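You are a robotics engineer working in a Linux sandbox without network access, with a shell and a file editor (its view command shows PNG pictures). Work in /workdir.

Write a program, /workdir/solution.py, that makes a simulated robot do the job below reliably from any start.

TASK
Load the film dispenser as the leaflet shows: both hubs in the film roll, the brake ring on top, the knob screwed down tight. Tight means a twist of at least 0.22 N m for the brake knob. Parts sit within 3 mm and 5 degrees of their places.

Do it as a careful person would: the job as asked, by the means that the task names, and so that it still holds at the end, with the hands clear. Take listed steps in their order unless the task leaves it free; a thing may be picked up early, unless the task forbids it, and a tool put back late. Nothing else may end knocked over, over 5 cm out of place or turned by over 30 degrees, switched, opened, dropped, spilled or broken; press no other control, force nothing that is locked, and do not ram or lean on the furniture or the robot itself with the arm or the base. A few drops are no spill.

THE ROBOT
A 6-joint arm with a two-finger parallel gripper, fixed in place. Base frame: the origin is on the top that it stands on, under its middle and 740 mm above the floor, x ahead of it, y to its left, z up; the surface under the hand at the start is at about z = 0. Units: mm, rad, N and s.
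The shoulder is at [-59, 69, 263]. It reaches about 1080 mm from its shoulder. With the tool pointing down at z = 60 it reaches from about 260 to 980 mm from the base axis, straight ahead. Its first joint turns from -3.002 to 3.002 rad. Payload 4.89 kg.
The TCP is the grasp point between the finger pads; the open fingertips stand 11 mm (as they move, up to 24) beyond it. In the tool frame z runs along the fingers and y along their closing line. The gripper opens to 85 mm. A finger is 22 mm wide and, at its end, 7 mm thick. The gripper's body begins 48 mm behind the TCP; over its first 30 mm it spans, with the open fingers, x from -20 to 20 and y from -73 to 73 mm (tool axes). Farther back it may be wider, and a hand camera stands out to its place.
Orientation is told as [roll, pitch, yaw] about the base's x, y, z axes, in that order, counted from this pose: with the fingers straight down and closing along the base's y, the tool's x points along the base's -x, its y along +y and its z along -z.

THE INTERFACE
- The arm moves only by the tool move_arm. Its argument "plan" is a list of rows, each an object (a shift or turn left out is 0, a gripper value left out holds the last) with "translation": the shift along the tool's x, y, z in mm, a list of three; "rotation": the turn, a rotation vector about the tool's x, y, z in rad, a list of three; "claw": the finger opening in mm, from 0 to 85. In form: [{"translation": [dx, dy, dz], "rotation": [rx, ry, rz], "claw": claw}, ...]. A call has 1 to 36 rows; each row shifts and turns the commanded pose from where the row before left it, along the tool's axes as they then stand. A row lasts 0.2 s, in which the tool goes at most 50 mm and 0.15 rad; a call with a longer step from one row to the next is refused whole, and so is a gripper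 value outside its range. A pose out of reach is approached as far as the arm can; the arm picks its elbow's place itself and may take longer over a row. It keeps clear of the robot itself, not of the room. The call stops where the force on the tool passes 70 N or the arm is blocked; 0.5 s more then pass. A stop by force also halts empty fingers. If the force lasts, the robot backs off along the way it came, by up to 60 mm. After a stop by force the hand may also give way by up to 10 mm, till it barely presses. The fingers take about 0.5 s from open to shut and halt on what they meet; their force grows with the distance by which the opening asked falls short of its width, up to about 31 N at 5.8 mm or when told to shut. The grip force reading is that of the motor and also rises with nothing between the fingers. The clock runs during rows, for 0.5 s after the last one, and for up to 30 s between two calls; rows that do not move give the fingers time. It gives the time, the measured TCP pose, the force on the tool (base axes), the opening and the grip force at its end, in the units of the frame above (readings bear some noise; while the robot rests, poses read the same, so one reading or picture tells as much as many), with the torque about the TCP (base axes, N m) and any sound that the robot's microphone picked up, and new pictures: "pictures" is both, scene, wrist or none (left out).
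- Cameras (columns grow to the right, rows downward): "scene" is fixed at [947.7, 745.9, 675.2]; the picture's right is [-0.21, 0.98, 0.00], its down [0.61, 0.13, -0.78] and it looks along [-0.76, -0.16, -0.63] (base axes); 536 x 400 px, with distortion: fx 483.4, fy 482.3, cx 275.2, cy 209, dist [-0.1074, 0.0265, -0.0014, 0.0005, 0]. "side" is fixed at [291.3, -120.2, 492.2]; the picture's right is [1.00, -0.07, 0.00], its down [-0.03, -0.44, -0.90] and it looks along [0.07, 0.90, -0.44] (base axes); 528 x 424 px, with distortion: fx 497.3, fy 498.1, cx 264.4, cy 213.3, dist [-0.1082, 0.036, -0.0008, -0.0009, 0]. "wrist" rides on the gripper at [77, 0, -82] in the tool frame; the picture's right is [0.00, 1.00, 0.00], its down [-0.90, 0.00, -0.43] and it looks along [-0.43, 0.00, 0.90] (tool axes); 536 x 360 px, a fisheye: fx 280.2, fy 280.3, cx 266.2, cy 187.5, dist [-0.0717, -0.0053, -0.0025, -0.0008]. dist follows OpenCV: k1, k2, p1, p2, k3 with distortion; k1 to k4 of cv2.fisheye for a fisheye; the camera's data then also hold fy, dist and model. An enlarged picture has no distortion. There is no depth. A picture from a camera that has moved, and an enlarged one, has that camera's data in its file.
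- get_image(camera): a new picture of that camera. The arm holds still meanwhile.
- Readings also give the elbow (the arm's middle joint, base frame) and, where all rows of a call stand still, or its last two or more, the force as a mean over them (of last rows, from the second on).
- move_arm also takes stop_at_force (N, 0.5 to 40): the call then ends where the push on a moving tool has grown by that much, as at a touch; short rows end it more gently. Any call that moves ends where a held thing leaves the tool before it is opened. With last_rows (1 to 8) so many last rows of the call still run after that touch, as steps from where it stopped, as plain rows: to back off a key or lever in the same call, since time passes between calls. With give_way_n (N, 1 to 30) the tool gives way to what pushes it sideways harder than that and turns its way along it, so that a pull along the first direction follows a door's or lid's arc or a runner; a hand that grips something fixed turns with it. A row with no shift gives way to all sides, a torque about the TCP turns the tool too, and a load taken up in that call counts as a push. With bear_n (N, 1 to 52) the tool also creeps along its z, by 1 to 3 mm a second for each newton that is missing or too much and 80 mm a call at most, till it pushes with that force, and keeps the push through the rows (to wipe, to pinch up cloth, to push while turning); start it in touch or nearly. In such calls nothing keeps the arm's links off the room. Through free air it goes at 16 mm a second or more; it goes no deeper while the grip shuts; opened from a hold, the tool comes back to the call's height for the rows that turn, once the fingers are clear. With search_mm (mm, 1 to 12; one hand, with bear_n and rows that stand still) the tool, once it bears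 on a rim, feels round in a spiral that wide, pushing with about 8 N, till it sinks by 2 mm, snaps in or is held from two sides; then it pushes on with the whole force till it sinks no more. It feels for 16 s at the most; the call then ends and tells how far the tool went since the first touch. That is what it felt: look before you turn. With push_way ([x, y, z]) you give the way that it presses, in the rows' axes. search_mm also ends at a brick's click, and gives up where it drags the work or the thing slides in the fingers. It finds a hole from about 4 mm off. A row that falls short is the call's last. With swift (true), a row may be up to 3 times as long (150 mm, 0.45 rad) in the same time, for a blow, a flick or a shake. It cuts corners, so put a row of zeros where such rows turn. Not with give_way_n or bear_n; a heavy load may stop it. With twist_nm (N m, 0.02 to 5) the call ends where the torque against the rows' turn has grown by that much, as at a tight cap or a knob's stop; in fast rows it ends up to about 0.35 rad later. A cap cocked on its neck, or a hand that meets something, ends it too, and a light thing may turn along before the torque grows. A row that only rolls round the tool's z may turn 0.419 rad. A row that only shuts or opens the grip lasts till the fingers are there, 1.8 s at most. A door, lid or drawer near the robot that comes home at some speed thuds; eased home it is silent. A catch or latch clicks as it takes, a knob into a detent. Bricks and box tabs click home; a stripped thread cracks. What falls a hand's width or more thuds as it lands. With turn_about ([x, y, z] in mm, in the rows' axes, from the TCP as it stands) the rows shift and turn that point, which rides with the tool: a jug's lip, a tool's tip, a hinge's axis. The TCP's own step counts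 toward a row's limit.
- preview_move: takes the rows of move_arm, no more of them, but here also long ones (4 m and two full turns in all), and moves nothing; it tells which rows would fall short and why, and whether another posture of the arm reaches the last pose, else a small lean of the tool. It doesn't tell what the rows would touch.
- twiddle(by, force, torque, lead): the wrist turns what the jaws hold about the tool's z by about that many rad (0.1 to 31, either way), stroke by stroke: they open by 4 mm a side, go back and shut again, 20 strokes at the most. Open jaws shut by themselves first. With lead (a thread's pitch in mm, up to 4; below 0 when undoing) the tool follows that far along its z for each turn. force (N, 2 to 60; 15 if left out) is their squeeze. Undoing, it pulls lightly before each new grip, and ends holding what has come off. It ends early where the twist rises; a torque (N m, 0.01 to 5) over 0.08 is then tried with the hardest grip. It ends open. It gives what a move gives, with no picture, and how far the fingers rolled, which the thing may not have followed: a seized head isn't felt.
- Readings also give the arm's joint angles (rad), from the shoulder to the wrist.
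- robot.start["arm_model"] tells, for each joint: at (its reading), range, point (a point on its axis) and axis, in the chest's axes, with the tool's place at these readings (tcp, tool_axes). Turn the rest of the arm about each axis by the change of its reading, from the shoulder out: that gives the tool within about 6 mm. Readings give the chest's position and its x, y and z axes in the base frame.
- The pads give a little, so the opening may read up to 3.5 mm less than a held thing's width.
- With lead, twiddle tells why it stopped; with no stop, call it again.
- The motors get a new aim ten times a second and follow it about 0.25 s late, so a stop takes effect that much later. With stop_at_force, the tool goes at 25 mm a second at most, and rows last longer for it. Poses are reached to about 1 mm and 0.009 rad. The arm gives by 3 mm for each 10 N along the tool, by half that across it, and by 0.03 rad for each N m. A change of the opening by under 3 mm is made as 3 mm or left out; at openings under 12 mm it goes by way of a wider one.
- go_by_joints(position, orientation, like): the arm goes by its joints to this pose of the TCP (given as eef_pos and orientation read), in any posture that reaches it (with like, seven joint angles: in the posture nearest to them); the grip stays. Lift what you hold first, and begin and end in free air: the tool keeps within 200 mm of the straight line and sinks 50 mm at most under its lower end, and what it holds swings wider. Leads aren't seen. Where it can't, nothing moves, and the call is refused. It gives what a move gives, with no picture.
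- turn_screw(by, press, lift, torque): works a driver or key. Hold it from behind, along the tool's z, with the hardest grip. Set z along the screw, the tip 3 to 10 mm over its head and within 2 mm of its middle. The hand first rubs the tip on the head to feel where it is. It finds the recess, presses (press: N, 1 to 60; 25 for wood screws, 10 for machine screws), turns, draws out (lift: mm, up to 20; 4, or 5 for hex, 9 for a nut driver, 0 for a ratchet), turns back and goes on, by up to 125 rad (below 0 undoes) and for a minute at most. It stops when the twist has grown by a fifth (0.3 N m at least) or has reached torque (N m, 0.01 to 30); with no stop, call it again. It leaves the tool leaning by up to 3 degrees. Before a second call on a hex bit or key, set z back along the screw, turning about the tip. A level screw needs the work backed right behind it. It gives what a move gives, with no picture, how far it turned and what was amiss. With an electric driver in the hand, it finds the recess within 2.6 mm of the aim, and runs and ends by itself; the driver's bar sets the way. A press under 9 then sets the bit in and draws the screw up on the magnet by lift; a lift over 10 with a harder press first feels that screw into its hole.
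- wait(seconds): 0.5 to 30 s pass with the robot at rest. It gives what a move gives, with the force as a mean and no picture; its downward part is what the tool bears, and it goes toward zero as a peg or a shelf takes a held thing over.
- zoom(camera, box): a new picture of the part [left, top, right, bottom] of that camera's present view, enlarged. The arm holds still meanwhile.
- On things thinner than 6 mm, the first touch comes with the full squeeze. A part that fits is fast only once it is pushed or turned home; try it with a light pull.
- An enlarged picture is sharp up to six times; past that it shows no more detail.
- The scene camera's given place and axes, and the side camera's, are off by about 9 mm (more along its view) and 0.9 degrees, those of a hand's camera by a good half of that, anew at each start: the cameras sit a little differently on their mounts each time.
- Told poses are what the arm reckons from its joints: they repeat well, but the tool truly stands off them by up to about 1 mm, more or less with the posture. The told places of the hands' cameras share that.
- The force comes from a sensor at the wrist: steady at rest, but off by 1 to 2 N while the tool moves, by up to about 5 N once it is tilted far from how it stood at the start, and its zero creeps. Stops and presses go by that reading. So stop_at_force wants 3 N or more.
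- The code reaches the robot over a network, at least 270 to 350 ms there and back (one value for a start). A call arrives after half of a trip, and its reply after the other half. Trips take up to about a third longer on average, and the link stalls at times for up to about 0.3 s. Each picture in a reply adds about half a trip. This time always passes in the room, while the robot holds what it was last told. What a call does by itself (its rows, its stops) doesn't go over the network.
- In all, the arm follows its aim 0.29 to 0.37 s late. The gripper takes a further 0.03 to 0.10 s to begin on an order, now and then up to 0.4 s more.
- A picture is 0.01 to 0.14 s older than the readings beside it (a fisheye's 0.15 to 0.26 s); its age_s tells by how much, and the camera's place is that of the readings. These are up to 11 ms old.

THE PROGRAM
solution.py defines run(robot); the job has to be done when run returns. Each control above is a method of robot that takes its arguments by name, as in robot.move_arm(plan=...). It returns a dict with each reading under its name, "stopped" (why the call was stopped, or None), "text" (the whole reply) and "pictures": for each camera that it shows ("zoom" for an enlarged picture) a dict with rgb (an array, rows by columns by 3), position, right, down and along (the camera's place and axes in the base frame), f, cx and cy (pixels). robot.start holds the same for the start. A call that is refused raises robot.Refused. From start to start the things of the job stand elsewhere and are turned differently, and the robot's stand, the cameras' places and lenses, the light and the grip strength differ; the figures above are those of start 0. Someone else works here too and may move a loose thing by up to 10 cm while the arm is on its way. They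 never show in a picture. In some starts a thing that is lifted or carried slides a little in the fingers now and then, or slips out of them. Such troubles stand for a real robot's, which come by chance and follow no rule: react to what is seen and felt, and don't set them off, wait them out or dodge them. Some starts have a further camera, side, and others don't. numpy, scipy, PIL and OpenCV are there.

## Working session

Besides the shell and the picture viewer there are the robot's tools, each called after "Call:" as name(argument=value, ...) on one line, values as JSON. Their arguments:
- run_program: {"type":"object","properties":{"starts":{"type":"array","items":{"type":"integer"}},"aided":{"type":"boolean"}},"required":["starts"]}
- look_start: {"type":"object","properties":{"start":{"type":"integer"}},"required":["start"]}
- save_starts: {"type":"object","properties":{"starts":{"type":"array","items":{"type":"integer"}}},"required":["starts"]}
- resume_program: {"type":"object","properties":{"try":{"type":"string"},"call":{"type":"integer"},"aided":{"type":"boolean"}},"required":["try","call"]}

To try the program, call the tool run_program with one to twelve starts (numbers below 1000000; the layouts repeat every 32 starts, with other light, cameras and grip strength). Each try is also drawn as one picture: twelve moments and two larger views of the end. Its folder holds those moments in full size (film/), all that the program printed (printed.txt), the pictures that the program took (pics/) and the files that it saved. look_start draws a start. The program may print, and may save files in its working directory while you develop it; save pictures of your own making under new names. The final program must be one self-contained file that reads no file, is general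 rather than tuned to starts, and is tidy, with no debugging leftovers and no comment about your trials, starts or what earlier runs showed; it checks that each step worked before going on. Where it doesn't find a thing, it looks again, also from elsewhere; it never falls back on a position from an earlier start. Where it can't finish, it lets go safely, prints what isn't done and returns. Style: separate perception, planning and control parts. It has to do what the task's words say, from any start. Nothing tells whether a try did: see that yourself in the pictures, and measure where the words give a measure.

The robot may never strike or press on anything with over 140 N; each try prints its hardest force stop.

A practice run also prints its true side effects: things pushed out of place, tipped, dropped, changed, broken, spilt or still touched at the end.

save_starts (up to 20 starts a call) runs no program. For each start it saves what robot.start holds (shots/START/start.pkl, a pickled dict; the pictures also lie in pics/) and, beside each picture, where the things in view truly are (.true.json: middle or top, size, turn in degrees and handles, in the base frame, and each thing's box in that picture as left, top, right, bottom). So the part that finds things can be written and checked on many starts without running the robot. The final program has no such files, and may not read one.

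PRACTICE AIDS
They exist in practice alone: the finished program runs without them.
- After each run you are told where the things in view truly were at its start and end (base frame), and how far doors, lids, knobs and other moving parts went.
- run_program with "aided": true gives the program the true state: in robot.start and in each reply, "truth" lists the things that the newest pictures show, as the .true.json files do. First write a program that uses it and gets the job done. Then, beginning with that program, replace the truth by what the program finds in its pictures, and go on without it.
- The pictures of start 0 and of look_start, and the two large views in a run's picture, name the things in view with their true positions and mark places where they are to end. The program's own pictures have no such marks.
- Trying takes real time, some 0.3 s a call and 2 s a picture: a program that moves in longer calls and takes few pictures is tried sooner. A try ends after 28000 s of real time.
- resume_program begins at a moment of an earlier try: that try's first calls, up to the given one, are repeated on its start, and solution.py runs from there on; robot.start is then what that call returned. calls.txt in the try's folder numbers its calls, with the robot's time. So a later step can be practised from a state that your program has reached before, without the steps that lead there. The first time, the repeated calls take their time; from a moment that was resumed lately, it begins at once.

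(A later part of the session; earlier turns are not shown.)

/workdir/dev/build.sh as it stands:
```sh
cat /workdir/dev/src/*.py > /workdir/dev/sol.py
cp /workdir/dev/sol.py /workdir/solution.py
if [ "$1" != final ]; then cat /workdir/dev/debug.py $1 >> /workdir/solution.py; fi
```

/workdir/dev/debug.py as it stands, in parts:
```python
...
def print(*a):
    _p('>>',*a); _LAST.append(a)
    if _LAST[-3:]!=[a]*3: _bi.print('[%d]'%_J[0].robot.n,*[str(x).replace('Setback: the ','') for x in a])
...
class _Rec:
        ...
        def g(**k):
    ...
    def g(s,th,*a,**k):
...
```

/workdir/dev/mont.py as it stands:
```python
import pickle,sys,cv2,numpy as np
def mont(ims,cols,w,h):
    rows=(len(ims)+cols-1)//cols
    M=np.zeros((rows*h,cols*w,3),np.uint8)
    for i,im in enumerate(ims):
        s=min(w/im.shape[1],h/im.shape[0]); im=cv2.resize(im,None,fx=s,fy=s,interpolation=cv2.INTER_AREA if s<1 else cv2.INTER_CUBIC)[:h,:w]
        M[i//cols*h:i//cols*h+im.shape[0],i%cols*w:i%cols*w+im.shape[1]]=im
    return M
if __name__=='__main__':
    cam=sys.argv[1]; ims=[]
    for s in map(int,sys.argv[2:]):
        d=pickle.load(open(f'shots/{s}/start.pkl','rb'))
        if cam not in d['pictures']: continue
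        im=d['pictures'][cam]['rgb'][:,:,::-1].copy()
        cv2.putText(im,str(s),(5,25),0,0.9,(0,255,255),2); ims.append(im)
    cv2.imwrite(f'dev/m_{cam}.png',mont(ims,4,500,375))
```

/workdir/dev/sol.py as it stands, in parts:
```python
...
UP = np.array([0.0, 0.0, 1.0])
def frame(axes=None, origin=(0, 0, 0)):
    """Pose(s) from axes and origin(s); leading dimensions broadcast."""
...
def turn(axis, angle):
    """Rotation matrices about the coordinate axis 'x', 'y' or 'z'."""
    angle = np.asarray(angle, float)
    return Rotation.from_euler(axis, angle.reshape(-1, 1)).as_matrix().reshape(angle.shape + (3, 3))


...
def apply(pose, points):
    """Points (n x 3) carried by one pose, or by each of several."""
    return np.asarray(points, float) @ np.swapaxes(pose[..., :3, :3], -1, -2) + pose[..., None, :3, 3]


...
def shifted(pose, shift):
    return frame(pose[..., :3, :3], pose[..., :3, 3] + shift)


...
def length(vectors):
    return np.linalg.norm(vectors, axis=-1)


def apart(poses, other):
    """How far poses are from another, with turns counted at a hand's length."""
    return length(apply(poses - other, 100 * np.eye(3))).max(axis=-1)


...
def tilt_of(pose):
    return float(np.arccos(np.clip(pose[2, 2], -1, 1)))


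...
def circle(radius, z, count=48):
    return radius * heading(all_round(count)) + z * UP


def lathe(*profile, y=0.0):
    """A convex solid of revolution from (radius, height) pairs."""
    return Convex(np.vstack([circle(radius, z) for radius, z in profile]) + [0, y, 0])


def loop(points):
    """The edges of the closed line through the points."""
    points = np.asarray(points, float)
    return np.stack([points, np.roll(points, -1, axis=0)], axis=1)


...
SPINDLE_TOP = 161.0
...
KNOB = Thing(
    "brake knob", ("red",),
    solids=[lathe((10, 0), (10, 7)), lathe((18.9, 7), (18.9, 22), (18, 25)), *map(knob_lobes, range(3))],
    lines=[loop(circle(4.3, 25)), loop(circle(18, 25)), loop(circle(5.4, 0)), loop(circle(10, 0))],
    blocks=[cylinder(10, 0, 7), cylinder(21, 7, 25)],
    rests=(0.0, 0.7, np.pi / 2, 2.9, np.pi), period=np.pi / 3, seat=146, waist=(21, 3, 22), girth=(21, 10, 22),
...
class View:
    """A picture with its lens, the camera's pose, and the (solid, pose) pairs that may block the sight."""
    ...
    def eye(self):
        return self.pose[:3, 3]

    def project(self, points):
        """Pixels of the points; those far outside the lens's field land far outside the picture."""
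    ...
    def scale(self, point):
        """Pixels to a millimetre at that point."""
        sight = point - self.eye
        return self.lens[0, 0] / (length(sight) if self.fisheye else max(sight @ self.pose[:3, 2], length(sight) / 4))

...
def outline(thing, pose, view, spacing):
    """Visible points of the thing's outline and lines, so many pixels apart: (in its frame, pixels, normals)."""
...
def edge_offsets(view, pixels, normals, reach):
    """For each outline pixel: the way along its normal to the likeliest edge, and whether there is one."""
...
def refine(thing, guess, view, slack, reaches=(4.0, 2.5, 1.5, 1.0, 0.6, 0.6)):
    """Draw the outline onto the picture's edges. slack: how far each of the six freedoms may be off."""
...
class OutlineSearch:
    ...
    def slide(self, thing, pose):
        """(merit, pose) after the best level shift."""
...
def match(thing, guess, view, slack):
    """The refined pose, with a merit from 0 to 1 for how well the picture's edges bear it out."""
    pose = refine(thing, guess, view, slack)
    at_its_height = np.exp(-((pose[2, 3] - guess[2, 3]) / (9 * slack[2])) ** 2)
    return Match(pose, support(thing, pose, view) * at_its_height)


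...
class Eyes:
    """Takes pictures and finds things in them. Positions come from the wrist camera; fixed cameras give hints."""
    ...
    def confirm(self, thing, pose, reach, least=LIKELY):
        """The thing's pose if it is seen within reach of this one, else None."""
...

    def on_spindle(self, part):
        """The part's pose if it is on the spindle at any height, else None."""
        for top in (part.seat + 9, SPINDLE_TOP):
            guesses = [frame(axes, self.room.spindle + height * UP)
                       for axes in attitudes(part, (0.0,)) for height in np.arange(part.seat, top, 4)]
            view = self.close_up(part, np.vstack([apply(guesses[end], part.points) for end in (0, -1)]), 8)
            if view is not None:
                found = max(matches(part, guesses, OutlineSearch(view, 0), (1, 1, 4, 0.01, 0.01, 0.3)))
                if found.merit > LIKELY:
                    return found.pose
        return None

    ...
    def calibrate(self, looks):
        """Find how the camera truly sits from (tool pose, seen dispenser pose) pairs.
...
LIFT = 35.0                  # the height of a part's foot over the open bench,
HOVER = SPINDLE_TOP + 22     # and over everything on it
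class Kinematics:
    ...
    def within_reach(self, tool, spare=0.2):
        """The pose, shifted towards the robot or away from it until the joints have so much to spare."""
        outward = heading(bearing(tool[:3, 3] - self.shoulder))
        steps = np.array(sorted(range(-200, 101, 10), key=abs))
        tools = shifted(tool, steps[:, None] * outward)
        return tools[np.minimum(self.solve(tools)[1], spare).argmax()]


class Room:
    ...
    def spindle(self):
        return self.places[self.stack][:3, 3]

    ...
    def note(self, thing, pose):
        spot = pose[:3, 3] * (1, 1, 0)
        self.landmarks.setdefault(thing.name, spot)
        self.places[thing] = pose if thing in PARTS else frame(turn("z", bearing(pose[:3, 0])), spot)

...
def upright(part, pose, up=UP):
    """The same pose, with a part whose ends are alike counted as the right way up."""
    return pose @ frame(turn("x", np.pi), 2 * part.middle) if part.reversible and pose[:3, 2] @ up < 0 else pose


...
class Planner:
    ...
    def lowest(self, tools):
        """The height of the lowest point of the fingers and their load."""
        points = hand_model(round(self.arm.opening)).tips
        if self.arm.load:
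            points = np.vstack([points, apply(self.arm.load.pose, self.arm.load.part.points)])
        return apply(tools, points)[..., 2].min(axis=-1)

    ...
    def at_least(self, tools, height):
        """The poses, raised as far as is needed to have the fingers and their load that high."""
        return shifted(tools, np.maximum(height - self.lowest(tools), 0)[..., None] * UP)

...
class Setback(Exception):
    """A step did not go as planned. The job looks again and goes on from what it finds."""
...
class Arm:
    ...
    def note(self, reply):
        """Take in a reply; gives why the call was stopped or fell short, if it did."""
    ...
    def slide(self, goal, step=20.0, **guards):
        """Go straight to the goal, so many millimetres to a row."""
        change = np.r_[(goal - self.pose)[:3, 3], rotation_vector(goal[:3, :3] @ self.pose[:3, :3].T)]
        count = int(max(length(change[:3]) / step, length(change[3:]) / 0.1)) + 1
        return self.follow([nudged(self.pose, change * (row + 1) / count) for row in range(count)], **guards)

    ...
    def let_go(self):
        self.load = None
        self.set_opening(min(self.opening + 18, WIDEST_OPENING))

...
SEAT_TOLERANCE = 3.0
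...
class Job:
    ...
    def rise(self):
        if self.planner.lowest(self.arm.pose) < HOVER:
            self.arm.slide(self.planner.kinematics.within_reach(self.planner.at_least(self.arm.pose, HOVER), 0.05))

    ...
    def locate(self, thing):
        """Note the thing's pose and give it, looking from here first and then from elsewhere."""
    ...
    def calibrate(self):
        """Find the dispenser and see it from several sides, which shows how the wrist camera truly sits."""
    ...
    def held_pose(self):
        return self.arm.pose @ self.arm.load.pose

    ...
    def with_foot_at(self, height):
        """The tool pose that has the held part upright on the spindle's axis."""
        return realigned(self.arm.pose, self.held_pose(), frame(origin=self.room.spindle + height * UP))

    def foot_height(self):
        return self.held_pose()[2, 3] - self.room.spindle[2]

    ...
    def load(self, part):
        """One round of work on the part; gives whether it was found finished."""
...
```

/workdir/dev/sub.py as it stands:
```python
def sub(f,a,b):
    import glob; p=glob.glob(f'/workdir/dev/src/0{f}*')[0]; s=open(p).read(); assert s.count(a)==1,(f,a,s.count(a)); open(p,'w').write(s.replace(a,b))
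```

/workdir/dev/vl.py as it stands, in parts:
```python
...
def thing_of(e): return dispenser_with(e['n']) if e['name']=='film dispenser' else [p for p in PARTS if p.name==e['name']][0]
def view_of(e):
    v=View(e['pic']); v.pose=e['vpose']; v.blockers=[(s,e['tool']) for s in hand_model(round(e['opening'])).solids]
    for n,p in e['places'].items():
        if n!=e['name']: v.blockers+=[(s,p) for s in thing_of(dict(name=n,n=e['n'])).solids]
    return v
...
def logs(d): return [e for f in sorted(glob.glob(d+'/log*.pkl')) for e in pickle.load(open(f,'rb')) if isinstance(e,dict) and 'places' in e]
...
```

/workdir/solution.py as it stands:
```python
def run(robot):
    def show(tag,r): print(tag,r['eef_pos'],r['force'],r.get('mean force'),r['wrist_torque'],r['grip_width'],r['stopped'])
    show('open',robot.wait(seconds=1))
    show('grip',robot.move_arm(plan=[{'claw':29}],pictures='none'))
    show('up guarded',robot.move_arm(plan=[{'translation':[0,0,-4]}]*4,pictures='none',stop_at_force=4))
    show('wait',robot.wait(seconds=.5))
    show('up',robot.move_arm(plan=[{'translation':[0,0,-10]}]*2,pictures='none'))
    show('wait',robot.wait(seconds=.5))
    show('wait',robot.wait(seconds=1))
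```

Call:
resume_program(try="030_start20429", call=179)

```text
start 20429: the program ran to its end; ended at 330 s after 7 calls; force stops 0; side effects: film knob is still touched; picture: runs/035_start20429/film.png
truly, at the start (base frame, mm): film dispenser middle [487.0, 711.0, 80.0], turned 176.0 degrees; black hub middle [279.0, 653.0, 16.0], turned -60.0 degrees; stretch film roll middle [368.0, 822.0, 50.0], turned -119.0 degrees; orange hub middle [616.0, 782.0, 17.0], turned 31.0 degrees; brake ring middle [147.0, 537.0, 5.0], turned -150.0 degrees; brake knob middle [213.0, 505.0, 13.0], turned 8.0 degrees
truly, at the end (base frame, mm): film dispenser middle [489.0, 723.0, 90.0], turned 178.0 degrees; black hub middle [491.0, 758.0, 45.0], turned 159.0 degrees; stretch film roll middle [490.0, 752.0, 88.0], turned 171.0 degrees; orange hub middle [489.0, 745.0, 133.0], turned 36.0 degrees; brake ring middle [489.0, 741.0, 154.0], turned -86.0 degrees; brake knob middle [488.0, 738.0, 178.0], turned -70.0 degrees; leaflet middle [198.0, 945.0, 133.0], turned 42.0 degrees
open [488.9, 738.2, 182.5] [-0.8, 0.2, -0.1] [-0.88, 0.26, 0.0] [-0.05, -0.1, -0.02] 61.1 None
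grip [488.9, 738.2, 182.8] [-1.1, 0.6, 1.0] [-1.13, 0.49, 0.6] [-0.04, -0.11, -0.04] 41.2 None
up guarded [488.9, 738.3, 182.8] [-0.9, 0.4, 0.1] None [-0.1, -0.07, -0.04] 41.2 stopped in row 2: the force on the tool changed by as much as was asked; the commanded pose now lies on the row's line, as far along as the tool got
wait [488.8, 738.2, 182.8] [-0.6, 0.5, 0.1] [-0.81, 0.47, 0.01] [-0.07, -0.08, -0.05] 41.2 None
up [488.4, 737.6, 195.4] [-2.0, -0.8, -17.8] None [0.14, -0.03, 0.0] 40.9 None
wait [488.6, 737.9, 196.3] [-1.7, -0.6, -19.5] [-1.68, -0.6, -19.48] [0.29, -0.16, -0.01] 40.9 None
wait [488.6, 737.8, 196.4] [-1.6, -0.9, -19.4] [-1.67, -0.71, -19.23] [0.26, -0.16, 0.0] 40.9 None
```

```bash
cd /workdir && bash dev/build.sh && cat > dev/t.py <<'E'
import sys,collections; sys.path.insert(0,'dev')
from vl import *
import sol
np.set_printoptions(precision=2,suppress=True,linewidth=200)
R=collections.defaultdict(list); K=[]
for d in sorted(glob.glob('runs/029_*')+glob.glob('runs/03[03]_*')):
    for i,e in enumerate(logs(d)):
        if e['merit']<0.7 or e['name']=='film dispenser' or tilt_of(e['pose'])>.05 or e['kind'] not in('confirm','on_spindle'): continue
        th=thing_of(e); z0=0 if e['kind']=='confirm' else th.seat
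        if abs(e['pose'][2,3]-z0)>4: continue
        dist=length(e['vpose'][:3,3]-e['pose'][:3,3]); k=(e['name'],e['kind'],int(round(dist/55)))
        R[k].append(e['pose'][2,3]-z0)
        if th is KNOB: K.append((k,e,z0))
for k,v in sorted(R.items()): print(k,len(v),np.mean(v).round(2),np.std(v).round(2),np.max(v).round(2))
pickle.dump(K,open('/tmp/K.pkl','wb'))
# residuals by feature with z pinned to the truth
F=collections.defaultdict(list)
for k,e,z0 in K:
    v=view_of(e); g=e['pose'].copy(); g[2,3]=z0; P=refine(KNOB,g,v,(5,5,1e-3,1e-4,1e-4,.3))
    pts,px,nr=outline(KNOB,P,v,3); o,f=edge_offsets(v,px,nr,5)
    out=np.sign(((v.project(apply(P,pts*(1.01,1.01,1)))-px)*nr).sum(1)); s=v.scale(P[:3,3])
    for p,x,ok in zip(pts,o*out/s,f):
        if ok: F[(round(float(length(p[:2]))),round(float(p[2])/3)*3)].append(x)
for k,v in sorted(F.items()):
    if len(v)>200: print(k,len(v),np.percentile(v,[25,50,75]))
E
python dev/t.py
```

```text
('black hub', 'confirm', 2) 25 0.4 0.37 1.11
('black hub', 'confirm', 3) 27 0.2 0.39 0.99
('black hub', 'confirm', 4) 2 -0.1 0.05 -0.05
('black hub', 'confirm', 6) 1 -0.26 0.0 -0.26
('black hub', 'on_spindle', 6) 24 -0.08 0.37 0.56
('brake knob', 'confirm', 2) 17 1.12 0.5 1.9
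('brake knob', 'confirm', 3) 42 0.86 0.46 1.87
('brake knob', 'confirm', 4) 1 1.17 0.0 1.17
('brake knob', 'on_spindle', 4) 6 0.93 0.34 1.23
('brake knob', 'on_spindle', 5) 19 0.95 0.37 1.53
('brake ring', 'confirm', 2) 18 0.89 0.41 1.71
('brake ring', 'confirm', 3) 33 0.66 0.34 1.32
('brake ring', 'on_spindle', 4) 17 0.58 0.38 1.41
('brake ring', 'on_spindle', 5) 7 0.4 0.22 0.76
('film roll', 'confirm', 3) 8 0.83 0.32 1.25
('film roll', 'confirm', 4) 31 0.62 0.35 1.6
('film roll', 'confirm', 5) 38 0.38 0.4 1.17
('film roll', 'confirm', 6) 2 0.52 0.02 0.53
('film roll', 'confirm', 7) 1 -0.2 0.0 -0.2
('film roll', 'on_spindle', 6) 24 0.62 0.37 1.59
('orange hub', 'confirm', 3) 26 0.6 0.42 1.38
('orange hub', 'confirm', 4) 23 0.3 0.35 0.88
('orange hub', 'on_spindle', 4) 1 0.45 0.0 0.45
('orange hub', 'on_spindle', 5) 23 0.36 0.3 0.95
(4, 24) 4574 [-0.1 -0.   0.1]
(18, 24) 18494 [0.03 0.1  0.21]
(19, 6) 3668 [0.1  0.2  0.35]
(19, 9) 996 [0.11 0.18 0.26]
(19, 21) 1118 [-0.17  0.02  0.17]
(19, 24) 1170 [-0.17 -0.03  0.09]
(20, 9) 2308 [-0.01  0.05  0.13]
(20, 21) 1303 [0.03 0.22 0.36]
(20, 24) 765 [-0.17  0.03  0.18]
(21, 9) 2357 [-0.02  0.03  0.1 ]
(21, 12) 621 [-0.07 -0.    0.1 ]
(21, 15) 628 [-0.08 -0.01  0.07]
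(21, 18) 654 [-0.11 -0.01  0.06]
(21, 21) 2994 [0.   0.09 0.19]
```

```bash
cd /workdir && python - <<'E'
import sys; sys.path.insert(0,'dev')
from sub import sub
sub(2,"for most, z in ((19, 7), (21, 9.8), (21, 22), (18, 25))]))","for most, z in ((19.2, 7), (21, 9.8), (21, 22), (18.1, 25))]))")
sub(2,"np.tile([19.1, 20.75, 21, 20.75, 19.1], 2)","np.tile([19.25, 20.8, 21, 20.8, 19.25], 2)")
sub(2,"lathe((18.9, 7), (18.9, 22), (18, 25))","lathe((19, 7), (19, 22), (18.1, 25))")
sub(2,"loop(circle(18, 25))","loop(circle(18.1, 25))")
sub(6,'''            if self.is_threaded(self.held_pose()):
                return
        self.arm.missed.append(self.with_foot_at(part.seat))
        self.rise()
''','''            if self.foot_height() < PAST_THE_TIP:
                return
        self.arm.missed.append(self.with_foot_at(part.seat))
        self.rise()
''')
sub(6,'''    def rise(self):
        if self.planner.lowest(self.arm.pose) < HOVER:
            self.arm.slide(self.planner.kinematics.within_reach(self.planner.at_least(self.arm.pose, HOVER), 0.05))
''','''    def rise(self, height=HOVER):
        """Bring the fingers and their load up that high. A load that is caught on something is let go."""
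        if self.planner.lowest(self.arm.pose) >= height:
            return
        goal = self.planner.kinematics.within_reach(self.planner.at_least(self.arm.pose, height), 0.05)
        if not self.arm.load:
            self.arm.slide(goal)
        elif self.arm.slide(goal, 5, stop_at_force=MOST_PULL) and apart(self.arm.pose, goal) > 10:
            part = self.arm.load.part
            self.arm.let_go()
            raise Setback(f"the {part.name} does not come free")
''')
sub(6,'''        if not self.is_threaded(self.held_pose()):
            self.arm.slide(self.planner.at_least(self.arm.pose, LIFT), 15)
''','''        if not self.is_threaded(self.held_pose()):
            self.rise(HOVER if self.off_axis(self.held_pose()) < 20 else LIFT)
''')
sub(6,'''    def is_threaded(self, pose):
        x, y, z = pose[:3, 3] - self.room.spindle
        return np.hypot(x, y) < 3 and z < SPINDLE_TOP - 5 and tilt_of(pose) < 0.08

    def is_seated(self, part):
        pose = upright(part, self.room.places[part])
        return self.is_threaded(pose) and abs(pose[2, 3] - self.room.spindle[2] - part.seat) < SEAT_TOLERANCE
''','''    def off_axis(self, pose):
        return length((pose[:3, 3] - self.room.spindle)[:2])

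    def is_threaded(self, pose):
        return self.off_axis(pose) < 5 and pose[2, 3] < SPINDLE_TOP - 2 and tilt_of(pose) < 0.15

    def is_seated(self, part):
        pose = upright(part, self.room.places[part])
        return max(self.off_axis(pose), abs(pose[2, 3] - part.seat)) < SEAT_TOLERANCE and tilt_of(pose) < 0.08
''')
sub(6,"return self.held_pose()[2, 3] - self.room.spindle[2]","return self.held_pose()[2, 3]")
sub(6,"SEAT_TOLERANCE = 3.0\n","""SEAT_TOLERANCE = 3.0
MOST_PULL = 10.0             # far more than a part weighs, and less than the dispenser does
""")
sub(2,"PLATE_TOP = 14.0\n","PAST_THE_TIP = 157.5         # a part whose foot gets this low has not caught on the spindle's chamfer\nPLATE_TOP = 14.0\n")
E
bash dev/build.sh; awk 'length>120' dev/sol.py; cat > dev/t.py <<'E'
import sys,collections; sys.path.insert(0,'dev')
from vl import *
np.set_printoptions(precision=2,suppress=True,linewidth=200)
R=collections.defaultdict(list)
for k,e,z0 in pickle.load(open('/tmp/K.pkl','rb')):
    m=match(KNOB,e['guess'],view_of(e),e['slack']); R[k].append((e['pose'][2,3]-z0,m.pose[2,3]-z0,e['merit'],m.merit))
for k,v in sorted(R.items()): print(k,len(v),np.mean(v,0),np.min(v,0))
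E
python dev/t.py
```

```text
('brake knob', 'confirm', 2) 17 [1.12 0.77 0.9  0.9 ] [ 0.22 -0.16  0.86  0.85]
('brake knob', 'confirm', 3) 42 [0.86 0.35 0.87 0.88] [-0.16 -0.69  0.79  0.82]
('brake knob', 'confirm', 4) 1 [1.17 0.59 0.86 0.88] [1.17 0.59 0.86 0.88]
('brake knob', 'on_spindle', 4) 6 [0.93 0.24 0.92 0.93] [ 0.24 -0.41  0.89  0.9 ]
('brake knob', 'on_spindle', 5) 19 [0.95 0.25 0.91 0.92] [ 0.24 -0.42  0.87  0.87]
```

```bash
cd /workdir && cat dev/x_knob.py > dev/x_knob2.py && cat >> dev/x_knob2.py <<'E'
ATTEMPTS=14
_th=Job.thread; _C=[0]
def _thread(s,part):
    _th(s,part); _C[0]+=1; print('TEST foot',round(s.foot_height(),1))
    if _C[0]==3: s.arm.slide(s.arm.pose@frame(turn('z',2.5)),stop_at_force=10); s.arm.slide(shifted(s.arm.pose,-1*UP)); s.arm.slide(s.arm.pose@frame(turn('z',1.5)),stop_at_force=10)
    if _C[0]<=3: s.rise(); raise Setback('TEST met the tip')
Job.thread=_thread
E
bash dev/build.sh dev/x_knob2.py
```

```text
(no output)
```

Call:
resume_program(try="031_start20924", call=331, aided=true)

```text
start 20924: the program ran to its end; ended at 877 s after 77 calls; force stops 0; side effects: none; picture: runs/036_start20924/film.png
truly, at the start (base frame, mm): film dispenser middle [291.0, 777.0, 80.0], turned 20.0 degrees; black hub middle [398.0, 598.0, 16.0], turned 140.0 degrees; stretch film roll middle [485.0, 765.0, 50.0], turned -61.0 degrees; orange hub middle [602.0, 825.0, 17.0], turned -76.0 degrees; brake ring middle [273.0, 515.0, 5.0], turned 144.0 degrees; brake knob middle [382.0, 511.0, 13.0], turned 136.0 degrees; leaflet middle [62.0, 846.0, 133.0], turned 46.0 degrees
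truly, at the end (base frame, mm): film dispenser middle [291.0, 775.0, 80.0], turned 20.0 degrees; black hub middle [300.0, 750.0, 30.0], turned 152.0 degrees; stretch film roll middle [300.0, 750.0, 74.0], turned 154.0 degrees; orange hub middle [300.0, 749.0, 119.0], turned -82.0 degrees; brake ring middle [300.0, 749.0, 141.0], turned 116.0 degrees; brake knob middle [300.0, 749.0, 158.0], turned 147.0 degrees; leaflet middle [62.0, 846.0, 133.0], turned 46.0 degrees
[46] TEST foot 155.0
[48] brake knob does not come free.
[75] loaded 5
[75] END t 875.7
```

```bash
cd /workdir && awk '/in_hand/{f=1} f{print}' runs/036_start20924/debug.txt | cut -c1-175
```

```text
 in_hand brake knob log 13 m 0.87 [302.3 752.1 183.2] t0.6 slid [ 0.3 -1.2 -0.3] y -0.3 [-0.1 -0.2 0. ] ERR [1.2 0.2 1.7] tilt 0 0.1s
#44 move 3 t669 [299.4 749.8 195.6] F [-0.9, -0.5, 0.6] Tz 0.02 w 41.8 g 20.0
#45 move 3 t671 [299.5 750.3 190.6] F [-0.5, 0.2, 0.2] Tz 0.01 w 41.8 g 20.1
#46 move 8 t673 [300.1 750.4 181.3] F [-0.6, 0.5, 0.5] Tz 0.02 w 41.8 g 19.3 stopped in row 7 FORCE
>> TEST foot 155.0
#47 move 6 t674 [300.1 750.1 181.2] F [-0.3, 0.7, -1.1] Tz 0.02 w 41.8 g 20.1 stopped in row 3 FORCE
let_go foot 8.9
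#48 move 1 t676 [300.1 750.1 181.2] F [-0.3, 0.3, 0.0] Tz 0.03 w 59.8 g 0.1
>> Setback: the brake knob does not come free.
#49 move 2 t677 [300. 749.9 202.4] F [-0.6, 0.4, 0.0] Tz 0.0 w 59.8 g 0.1
INSPECT_SPINDLE brake knob
#50 move 1 t679 [300.1 750. 202.6] F [-0.9, 0.4, 0.2] Tz 0.0 w 85.3 g 0.0
#52 move 4 t681 [351.1 738.1 293.6] F [-0.5, -0.4, 0.4] Tz -0.04 w 85.3 g 0.1
 confirm film dispenser log 14 m 0.78 [300.5 749.9 0.4] t0.1 moved [-0.5 -0.7 0.4] ERR [ 0.3 -0.1 0.7] tilt 0 0.2s
 on_spindle brake knob log 15 m 0.83 [301.4 749.8 154.7] t0.2 off [ 0.9 -0. 8.7] ERR [ 1.4 -0.1 1.2] tilt 0 0.5s
PICK_UP brake knob
pick lean 0.00 roll -2.0 w 42 op 64.0 release None
#56 move 6 t686 [351.1 738.1 293.4] F [-0.4, -0.6, 0.5] Tz -0.04 w 63.7 g 0.1
#58 move 4 t688 [300.8 750.3 237.6] F [-0.1, -0.1, 0.5] Tz 0.01 w 63.7 g 0.1
 confirm brake knob log 16 m 0.85 [301.1 750.4 154.5] t0.3 moved [-0.3 0.5 -0.2] ERR [1. 0.4 1. ] tilt 0 0.2s
#60 move 1 t690 [301. 750.1 236. ] F [-0.6, -0.3, 0.1] Tz 0.02 w 63.7 g 0.1
#61 move 11 t693 [301.1 750.8 182.2] F [-0.3, 0.1, 0.6] Tz 0.03 w 63.7 g 0.1
 confirm brake knob log 17 m 0.87 [301.1 750.3 154.9] t0.4 moved [ 0. -0.1 0.4] ERR [1. 0.3 1.4] tilt 0 0.2s
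#63 move 10 t697 [301.1 750.4 182.2] F [-0.1, 0.0, 0.6] Tz 0.02 w 41.8 g 19.3
SCREW_DOWN
#64 move 1 t698 [301.1 750.3 182.2] F [0.0, 0.9, 0.7] Tz 0.03 w 41.8 g 19.4
#65 twid 0 t707 [300.1 749.7 181.8] F [-0.6, 0.0, 0.4] Tz 0.02 w 61.9 g 0.1 fingers rolled: 2.007 strokes: 2
#66 twid 0 t737 [300.3 749.2 180.7] F [-0.2, 0.0, 0.0] Tz 0.01 w 61.9 g 0.0 fingers rolled: 6.004 strokes: 4
#67 twid 0 t781 [300.6 749.4 177.6] F [-0.4, -0.5, 0.2] Tz 0.01 w 62.6 g 0.1 fingers rolled: 12.008 strokes: 5
#68 twid 0 t833 [300.6 748.4 174.6] F [0.5, 0.2, 0.1] Tz 0.02 w 62.3 g 0.1 fingers rolled: 12.008 strokes: 5
#69 twid 0 t871 [299.7 748.6 173.8] F [0.1, -0.1, -0.3] Tz 0.01 w 61.9 g 0.0 fingers rolled: 5.76 strokes: 4 stopped: the twist at the wrist rose to the torque asked for
#70 move 2 t872 [299.6 748.2 201.8] F [0.4, -0.4, -0.4] Tz 0.01 w 61.9 g 0.0
INSPECT_SPINDLE brake knob
#71 move 1 t873 [299.7 748.3 201.7] F [0.1, -0.2, -0.3] Tz 0.01 w 85.0 g 0.1
#73 move 4 t876 [264.8 714. 293.1] F [-0.2, 0.0, -1.1] Tz 0.0 w 85.0 g 0.1
 confirm film dispenser log 18 m 0.86 [299. 748.8 -0.1] t0.1 moved [-1.5 -1. -0.1] ERR [-0.9 -0.2 0.3] tilt 0 0.2s
 on_spindle brake knob log 19 m 0.92 [299.2 748.2 146.8] t0.4 off [ 0.2 -0.7 0.8] ERR [-0.7 -0.8 1.3] tilt 0 0.5s
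>> loaded 5
>> END t 875.7
```

```bash
cd /workdir && cat > dev/t.py <<'E'
import sys,collections,re,types; sys.path.insert(0,'dev')
from vl import *
import sol
np.set_printoptions(precision=2,suppress=True,linewidth=200)
ls=sol.least_squares; RMS=[]
def spy(f,x,**k):
    r=ls(f,x,**k); RMS.append(np.sqrt(np.mean(f(r.x)**2))); return r
sol.least_squares=spy
for d in sorted(glob.glob('runs/02[789]_*')+glob.glob('runs/03[036]_*')):
    L=[e for e in pickle.load(open(d+'/log_00.pkl','rb')) if e['name']=='film dispenser' and e['kind']=='confirm'][:4]
    s=types.SimpleNamespace(mount=np.linalg.inv(L[0]['tool'])@View(L[0]['pic']).told,mount_error=np.eye(4))
    Eyes.calibrate(s,[(e['tool'],e['pose']) for e in L])
print('calibration rms (limit 0.7)',np.percentile(RMS,[0,50,90,100]))
num=lambda s:[float(x) for x in re.findall(r'-?\d+\.\d*',s)]
M=collections.defaultdict(list)
for f in glob.glob('runs/02[5-9]*/debug.txt')+glob.glob('runs/03*/debug.txt'):
    name=None; last=''
    for l in open(f):
        m=re.match(r' (confirm|in_hand|on_spindle) (.*) log \d+ m (\S+) (None)?',l)
        if m and not m[4]: M[m[1],m[2]].append(float(m[3]))
        if m and m[4] and m[1]=='on_spindle': M['ABSENT on_spindle',m[2]].append(-float(m[3]))
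        if m and not m[4] and m[1]=='on_spindle':
            o=num(l.split('off [')[1].split(']')[0])
            if o[2]<4: M['seat xy',m[2]].append(-np.hypot(*o[:2])); M['seat z',m[2]].append(-abs(o[2]))
        if l.startswith('PICK_UP'): name=l[8:-1]
        if l.startswith('THREAD') and name: M['width',name].append(float(last.split(' w ')[1].split()[0])); M['grip force',''].append(float(last.split(' g ')[1].split()[0])); name=None
        if l.startswith('#'): last=l
for k,v in sorted(M.items()): print(k,len(v),np.abs(np.sort(v)[:4]))
E
python dev/t.py
```

```text
calibration rms (limit 0.7) [0.1  0.17 0.33 0.49]
('ABSENT on_spindle', 'black hub') 23 [0.35 0.33 0.31 0.26]
('ABSENT on_spindle', 'brake knob') 24 [0.22 0.21 0.21 0.21]
('ABSENT on_spindle', 'brake ring') 12 [0.31 0.31 0.29 0.26]
('ABSENT on_spindle', 'film roll') 34 [0.26 0.25 0.24 0.24]
('ABSENT on_spindle', 'orange hub') 30 [0.41 0.4  0.4  0.39]
('confirm', 'black hub') 194 [0.71 0.71 0.75 0.75]
('confirm', 'brake knob') 221 [0.66 0.66 0.68 0.71]
('confirm', 'brake ring') 144 [0.86 0.87 0.87 0.87]
('confirm', 'film dispenser') 1034 [0.62 0.67 0.69 0.69]
('confirm', 'film roll') 318 [0.68 0.69 0.69 0.74]
('confirm', 'orange hub') 221 [0.74 0.75 0.76 0.76]
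('grip force', '') 378 [ 0.5  3.5  3.8 19.1]
('in_hand', 'black hub') 60 [0.74 0.76 0.76 0.78]
('in_hand', 'brake knob') 56 [0.79 0.8  0.81 0.82]
('in_hand', 'brake ring') 55 [0.76 0.8  0.81 0.82]
('in_hand', 'film roll') 59 [0.66 0.69 0.77 0.79]
('in_hand', 'orange hub') 55 [0.83 0.84 0.84 0.85]
('on_spindle', 'black hub') 59 [0.78 0.83 0.83 0.84]
('on_spindle', 'brake knob') 58 [0.79 0.83 0.87 0.88]
('on_spindle', 'brake ring') 54 [0.94 0.95 0.95 0.95]
('on_spindle', 'film roll') 59 [0.82 0.83 0.84 0.85]
('on_spindle', 'orange hub') 55 [0.86 0.86 0.89 0.91]
('seat xy', 'black hub') 59 [1.17 1.12 1.08 1.08]
('seat xy', 'brake knob') 56 [1.71 1.43 1.36 1.32]
('seat xy', 'brake ring') 54 [1.08 1.08 1.06 1.04]
('seat xy', 'film roll') 59 [1.92 1.44 1.42 1.34]
('seat xy', 'orange hub') 55 [1.8  1.61 1.06 1.  ]
('seat z', 'black hub') 59 [0.8 0.8 0.8 0.8]
('seat z', 'brake knob') 56 [1.9 1.7 1.5 1.5]
('seat z', 'brake ring') 54 [1.7 1.4 1.3 1.2]
('seat z', 'film roll') 59 [1.7 1.6 1.4 1.2]
('seat z', 'orange hub') 55 [1.5 1.5 1.2 1.2]
('width', 'black hub') 77 [36.3 36.3 36.3 36.3]
('width', 'brake knob') 73 [40.3 40.3 40.3 40.3]
('width', 'brake ring') 65 [34.7 34.7 34.7 34.7]
('width', 'film roll') 86 [52.4 54.7 54.7 54.7]
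('width', 'orange hub') 77 [48.8 49.1 49.1 49.1]
```

```bash
cd /workdir && python - <<'E'
import sys; sys.path.insert(0,'dev')
from sub import sub
sub(6,'''        if pose is None:
            raise Setback("the looks at the dispenser do not agree")
''','''        if pose is None:
            self.arm.missed += [tool for tool, _ in looks]
            raise Setback("the looks at the dispenser do not agree")
''')
sub(6,'''        before = self.room.places[thing]
        pose = self.eyes.confirm(thing, before, 1.7 * tolerance)
''','''        before, viewpoint = self.room.places[thing], self.arm.pose
        pose = self.eyes.confirm(thing, before, 1.7 * tolerance)
''')
sub(6,'''        if pose is None:
            self.locate(thing)
        else:
            self.room.note(thing, pose)
        axis =''','''        if pose is not None:
            self.room.note(thing, pose)
        elif length((self.locate(thing) - before)[:3, 3]) < tolerance:
            self.arm.missed.append(viewpoint)
            raise Setback(f"the {thing.name} could not be made out from there")
        axis =''')
E
bash dev/build.sh; awk 'length>120' dev/sol.py; sed -n '/def check_place/,/def inspect/p' dev/sol.py
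```

```text
    def check_place(self, thing, tolerance):
        """See again just where the thing is, which has to be near where it was thought to be."""
        before, viewpoint = self.room.places[thing], self.arm.pose
        pose = self.eyes.confirm(thing, before, 1.7 * tolerance)
        if pose is None and (found := self.eyes.examine(thing, point_of(before, thing.middle), 20)).merit > LIKELY:
            pose = found.pose
        if pose is not None:
            self.room.note(thing, pose)
        elif length((self.locate(thing) - before)[:3, 3]) < tolerance:
            self.arm.missed.append(viewpoint)
            raise Setback(f"the {thing.name} could not be made out from there")
        axis = np.outer((0, thing.points[:, 2].max()), UP)
        if pose is None or length(apply(pose, axis) - apply(before, axis)).max() > tolerance:
            raise Setback(f"the {thing.name} was not where it had been seen")

    def inspect_spindle(self, part):
```

Call:
run_program(starts=[40028,40060,40093,40126,40159,40161,40194,40227,40260,40293,40326,40359])

```text
start 40028: the program ran to its end; ended at 491 s after 201 calls; force stops 0; side effects: none; picture: runs/037_start40028/film.png
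truly, at the start (base frame, mm): film dispenser middle [291.0, 777.0, 80.0], turned 20.0 degrees; black hub middle [398.0, 598.0, 16.0], turned 140.0 degrees; stretch film roll middle [485.0, 765.0, 50.0], turned -61.0 degrees; orange hub middle [602.0, 825.0, 17.0], turned -76.0 degrees; brake ring middle [273.0, 515.0, 5.0], turned 144.0 degrees; brake knob middle [382.0, 511.0, 13.0], turned 136.0 degrees
truly, at the end (base frame, mm): film dispenser middle [291.0, 774.0, 80.0], turned 20.0 degrees; black hub middle [300.0, 748.0, 30.0], turned 155.0 degrees; stretch film roll middle [300.0, 748.0, 74.0], turned 150.0 degrees; orange hub middle [300.0, 748.0, 119.0], turned -34.0 degrees; brake ring middle [300.0, 748.0, 141.0], turned 153.0 degrees; brake knob middle [300.0, 748.0, 158.0], turned -4.0 degrees; leaflet middle [62.0, 846.0, 133.0], turned 46.0 degrees
[201] The dispenser is loaded and its knob is tight.
[201] END t 489.8

start 40060: the program ran to its end; ended at 544 s after 215 calls; force stops 0; side effects: none; picture: runs/037_start40060/film.png
truly, at the start (base frame, mm): film dispenser middle [291.0, 777.0, 80.0], turned 20.0 degrees; black hub middle [398.0, 598.0, 16.0], turned 140.0 degrees; stretch film roll middle [485.0, 765.0, 50.0], turned -61.0 degrees; orange hub middle [602.0, 825.0, 17.0], turned -76.0 degrees; brake ring middle [273.0, 515.0, 5.0], turned 144.0 degrees; brake knob middle [382.0, 511.0, 13.0], turned 136.0 degrees
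truly, at the end (base frame, mm): film dispenser middle [291.0, 774.0, 80.0], turned 20.0 degrees; black hub middle [300.0, 748.0, 30.0], turned 150.0 degrees; stretch film roll middle [300.0, 748.0, 74.0], turned 147.0 degrees; orange hub middle [300.0, 749.0, 119.0], turned -35.0 degrees; brake ring middle [300.0, 749.0, 141.0], turned 149.0 degrees; brake knob middle [300.0, 748.0, 158.0], turned -7.0 degrees; leaflet middle [62.0, 846.0, 133.0], turned 46.0 degrees
[59] black hub was not where it had been seen.
[215] The dispenser is loaded and its knob is tight.
[215] END t 542.4

start 40093: the program ran to its end; ended at 476 s after 185 calls; force stops 0; side effects: none; picture: runs/037_start40093/film.png
truly, at the start (base frame, mm): film dispenser middle [656.0, -401.0, 80.0], turned -47.0 degrees; black hub middle [569.0, -205.0, 16.0], turned -120.0 degrees; stretch film roll middle [948.0, -516.0, 50.0], turned -96.0 degrees; orange hub middle [802.0, -548.0, 17.0], turned 57.0 degrees; brake ring middle [701.0, -225.0, 5.0], turned -24.0 degrees; brake knob middle [466.0, -302.0, 13.0], turned -83.0 degrees
truly, at the end (base frame, mm): film dispenser middle [654.0, -401.0, 80.0], turned -48.0 degrees; black hub middle [633.0, -420.0, 30.0], turned -131.0 degrees; stretch film roll middle [634.0, -420.0, 74.0], turned 171.0 degrees; orange hub middle [633.0, -420.0, 119.0], turned -74.0 degrees; brake ring middle [634.0, -419.0, 141.0], turned -44.0 degrees; brake knob middle [634.0, -419.0, 158.0], turned -76.0 degrees; leaflet middle [886.0, -176.0, 133.0], turned -44.0 degrees
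[185] The dispenser is loaded and its knob is tight.
[185] END t 475.0

start 40126: the program ran to its end; ended at 527 s after 229 calls; force stops 0; side effects: none; picture: runs/037_start40126/film.png
truly, at the start (base frame, mm): film dispenser middle [178.0, -468.0, 80.0], turned -43.0 degrees; black hub middle [192.0, -269.0, 16.0], turned 120.0 degrees; stretch film roll middle [337.0, -642.0, 50.0], turned -20.0 degrees; orange hub middle [196.0, -760.0, 17.0], turned 68.0 degrees; brake ring middle [362.0, -364.0, 5.0], turned 6.0 degrees; brake knob middle [381.0, -482.0, 13.0], turned -11.0 degrees; leaflet middle [576.0, -483.0, 133.0], turned -91.0 degrees
truly, at the end (base frame, mm): film dispenser middle [177.0, -468.0, 80.0], turned -44.0 degrees; black hub middle [158.0, -488.0, 30.0], turned 100.0 degrees; stretch film roll middle [158.0, -488.0, 74.0], turned 51.0 degrees; orange hub middle [158.0, -488.0, 119.0], turned 158.0 degrees; brake ring middle [158.0, -488.0, 141.0], turned 34.0 degrees; brake knob middle [158.0, -488.0, 158.0], turned 35.0 degrees; leaflet middle [576.0, -483.0, 133.0], turned -91.0 degrees
[58] black hub was not where it had been seen.
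[101] film roll left the fingers.
[163] orange hub left the fingers.
[229] The dispenser is loaded and its knob is tight.
[229] END t 525.2

start 40159: the program ran to its end; ended at 585 s after 231 calls; force stops 0; side effects: none; picture: runs/037_start40159/film.png
truly, at the start (base frame, mm): film dispenser middle [584.0, -141.0, 80.0], turned -113.0 degrees; black hub middle [309.0, 9.0, 16.0], turned 153.0 degrees; stretch film roll middle [751.0, -277.0, 50.0], turned -129.0 degrees; orange hub middle [341.0, -158.0, 17.0], turned -160.0 degrees; brake ring middle [566.0, -326.0, 5.0], turned 65.0 degrees; brake knob middle [537.0, 35.0, 13.0], turned -93.0 degrees
truly, at the end (base frame, mm): film dispenser middle [580.0, -139.0, 80.0], turned -113.0 degrees; black hub middle [554.0, -129.0, 30.0], turned -89.0 degrees; stretch film roll middle [555.0, -129.0, 74.0], turned 36.0 degrees; orange hub middle [555.0, -129.0, 119.0], turned -137.0 degrees; brake ring middle [555.0, -129.0, 141.0], turned -160.0 degrees; brake knob middle [555.0, -129.0, 158.0], turned 42.0 degrees; leaflet middle [683.0, 125.0, 133.0], turned -46.0 degrees
[31] looks at the dispenser do not agree.
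[170] brake ring was not where it had been seen.
[231] The dispenser is loaded and its knob is tight.
[231] END t 583.2

start 40161: the program ran to its end; ended at 499 s after 199 calls; force stops 0; side effects: none; picture: runs/037_start40161/film.png
truly, at the start (base frame, mm): film dispenser middle [318.0, -270.0, 80.0], turned 165.0 degrees; black hub middle [67.0, -521.0, 16.0], turned 157.0 degrees; stretch film roll middle [244.0, -717.0, 50.0], turned -59.0 degrees; orange hub middle [118.0, -733.0, 17.0], turned -175.0 degrees; brake ring middle [114.0, -344.0, 5.0], turned 161.0 degrees; brake knob middle [109.0, -413.0, 13.0], turned 178.0 degrees; leaflet middle [508.0, -391.0, 133.0], turned -91.0 degrees
truly, at the end (base frame, mm): film dispenser middle [318.0, -267.0, 80.0], turned 166.0 degrees; black hub middle [324.0, -240.0, 30.0], turned -172.0 degrees; stretch film roll middle [324.0, -240.0, 74.0], turned -31.0 degrees; orange hub middle [324.0, -240.0, 119.0], turned -129.0 degrees; brake ring middle [325.0, -241.0, 141.0], turned 103.0 degrees; brake knob middle [324.0, -240.0, 158.0], turned 14.0 degrees; leaflet middle [508.0, -391.0, 133.0], turned -91.0 degrees
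[199] The dispenser is loaded and its knob is tight.
[199] END t 497.5

start 40194: the program ran to its end; ended at 611 s after 262 calls; force stops 0; side effects: none; picture: runs/037_start40194/film.png
truly, at the start (base frame, mm): film dispenser middle [670.0, 84.0, 80.0], turned -85.0 degrees; black hub middle [422.0, 212.0, 16.0], turned 153.0 degrees; stretch film roll middle [815.0, 192.0, 50.0], turned -141.0 degrees; orange hub middle [895.0, 314.0, 17.0], turned -17.0 degrees; brake ring middle [794.0, 273.0, 5.0], turned 37.0 degrees; brake knob middle [627.0, 262.0, 13.0], turned 132.0 degrees; leaflet middle [659.0, 541.0, 133.0], turned 8.0 degrees
truly, at the end (base frame, mm): film dispenser middle [668.0, 84.0, 80.0], turned -85.0 degrees; black hub middle [640.0, 82.0, 30.0], turned 14.0 degrees; stretch film roll middle [640.0, 82.0, 74.0], turned 171.0 degrees; orange hub middle [640.0, 81.0, 119.0], turned -19.0 degrees; brake ring middle [640.0, 81.0, 141.0], turned 19.0 degrees; brake knob middle [640.0, 82.0, 158.0], turned 152.0 degrees
[86] film roll left the fingers.
[192] brake ring left the fingers.
[262] The dispenser is loaded and its knob is tight.
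[262] END t 609.5

start 40227: the program ran to its end; ended at 527 s after 209 calls; force stops 0; side effects: none; picture: runs/037_start40227/film.png
truly, at the start (base frame, mm): film dispenser middle [939.0, 85.0, 80.0], turned -146.0 degrees; black hub middle [502.0, 184.0, 16.0], turned -27.0 degrees; stretch film roll middle [868.0, 366.0, 50.0], turned -33.0 degrees; orange hub middle [788.0, 155.0, 17.0], turned 138.0 degrees; brake ring middle [638.0, 208.0, 5.0], turned -67.0 degrees; brake knob middle [800.0, 257.0, 13.0], turned 84.0 degrees
truly, at the end (base frame, mm): film dispenser middle [936.0, 86.0, 80.0], turned -146.0 degrees; black hub middle [921.0, 109.0, 30.0], turned 10.0 degrees; stretch film roll middle [921.0, 109.0, 74.0], turned -18.0 degrees; orange hub middle [921.0, 109.0, 119.0], turned -168.0 degrees; brake ring middle [921.0, 109.0, 141.0], turned -25.0 degrees; brake knob middle [921.0, 109.0, 158.0], turned 85.0 degrees
[139] brake ring left the fingers.
[209] The dispenser is loaded and its knob is tight.
[209] END t 525.6

start 40260: the program ran to its end; ended at 655 s after 285 calls; force stops 0; side effects: none; picture: runs/037_start40260/film.png
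truly, at the start (base frame, mm): film dispenser middle [185.0, 507.0, 80.0], turned 54.0 degrees; black hub middle [332.0, 725.0, 16.0], turned -99.0 degrees; stretch film roll middle [492.0, 667.0, 50.0], turned -17.0 degrees; orange hub middle [488.0, 841.0, 17.0], turned -120.0 degrees; brake ring middle [381.0, 823.0, 5.0], turned -127.0 degrees; brake knob middle [356.0, 541.0, 13.0], turned -166.0 degrees
truly, at the end (base frame, mm): film dispenser middle [186.0, 504.0, 80.0], turned 52.0 degrees; black hub middle [208.0, 487.0, 30.0], turned -59.0 degrees; stretch film roll middle [209.0, 487.0, 74.0], turned -23.0 degrees; orange hub middle [208.0, 487.0, 119.0], turned 9.0 degrees; brake ring middle [208.0, 487.0, 141.0], turned -123.0 degrees; brake knob middle [208.0, 487.0, 158.0], turned -30.0 degrees
[85] film roll was not where it had been seen.
[99] film roll left the fingers.
[116] brake knob was not where it had been seen.
[128] film roll left the fingers.
[285] The dispenser is loaded and its knob is tight.
[285] END t 653.2

start 40293: the program ran to its end; ended at 472 s after 198 calls; force stops 0; side effects: none; picture: runs/037_start40293/film.png
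truly, at the start (base frame, mm): film dispenser middle [266.0, 734.0, 80.0], turned 156.0 degrees; black hub middle [197.0, 495.0, 16.0], turned -67.0 degrees; stretch film roll middle [403.0, 920.0, 50.0], turned 111.0 degrees; orange hub middle [457.0, 611.0, 17.0], turned -117.0 degrees; brake ring middle [346.0, 447.0, 5.0], turned 11.0 degrees; brake knob middle [349.0, 638.0, 13.0], turned 83.0 degrees
truly, at the end (base frame, mm): film dispenser middle [266.0, 734.0, 80.0], turned 156.0 degrees; black hub middle [277.0, 760.0, 30.0], turned -27.0 degrees; stretch film roll middle [277.0, 760.0, 74.0], turned 110.0 degrees; orange hub middle [277.0, 760.0, 119.0], turned 111.0 degrees; brake ring middle [277.0, 760.0, 141.0], turned 29.0 degrees; brake knob middle [277.0, 759.0, 158.0], turned -132.0 degrees; leaflet middle [49.0, 832.0, 133.0], turned 45.0 degrees
[198] The dispenser is loaded and its knob is tight.
[198] END t 471.0

start 40326: the program ran to its end; ended at 526 s after 211 calls; force stops 0; side effects: none; picture: runs/037_start40326/film.png
truly, at the start (base frame, mm): film dispenser middle [211.0, -527.0, 80.0], turned 59.0 degrees; black hub middle [270.0, -325.0, 16.0], turned 149.0 degrees; stretch film roll middle [235.0, -799.0, 50.0], turned -34.0 degrees; orange hub middle [56.0, -698.0, 17.0], turned 42.0 degrees; brake ring middle [293.0, -236.0, 5.0], turned -107.0 degrees; brake knob middle [263.0, -148.0, 13.0], turned -105.0 degrees
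truly, at the end (base frame, mm): film dispenser middle [212.0, -527.0, 80.0], turned 59.0 degrees; black hub middle [236.0, -541.0, 30.0], turned 132.0 degrees; stretch film roll middle [235.0, -541.0, 74.0], turned -111.0 degrees; orange hub middle [235.0, -541.0, 119.0], turned 54.0 degrees; brake ring middle [235.0, -541.0, 141.0], turned -134.0 degrees; brake knob middle [235.0, -541.0, 158.0], turned 108.0 degrees; leaflet middle [475.0, -482.0, 133.0], turned -96.0 degrees
[211] The dispenser is loaded and its knob is tight.
[211] END t 524.2

start 40359: the program ran to its end; ended at 490 s after 204 calls; force stops 0; side effects: none; picture: runs/037_start40359/film.png
truly, at the start (base frame, mm): film dispenser middle [857.0, 267.0, 80.0], turned 48.0 degrees; black hub middle [654.0, 99.0, 16.0], turned 45.0 degrees; stretch film roll middle [766.0, 58.0, 50.0], turned 109.0 degrees; orange hub middle [1031.0, 197.0, 17.0], turned -91.0 degrees; brake ring middle [853.0, 99.0, 5.0], turned 54.0 degrees; brake knob middle [656.0, 200.0, 13.0], turned -128.0 degrees
truly, at the end (base frame, mm): film dispenser middle [857.0, 266.0, 80.0], turned 48.0 degrees; black hub middle [877.0, 248.0, 30.0], turned 61.0 degrees; stretch film roll middle [878.0, 248.0, 74.0], turned -173.0 degrees; orange hub middle [878.0, 248.0, 119.0], turned -99.0 degrees; brake ring middle [877.0, 248.0, 141.0], turned -70.0 degrees; brake knob middle [877.0, 247.0, 158.0], turned 46.0 degrees; leaflet middle [860.0, 567.0, 133.0], turned 3.0 degrees
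[204] The dispenser is loaded and its knob is tight.
[204] END t 488.8
```

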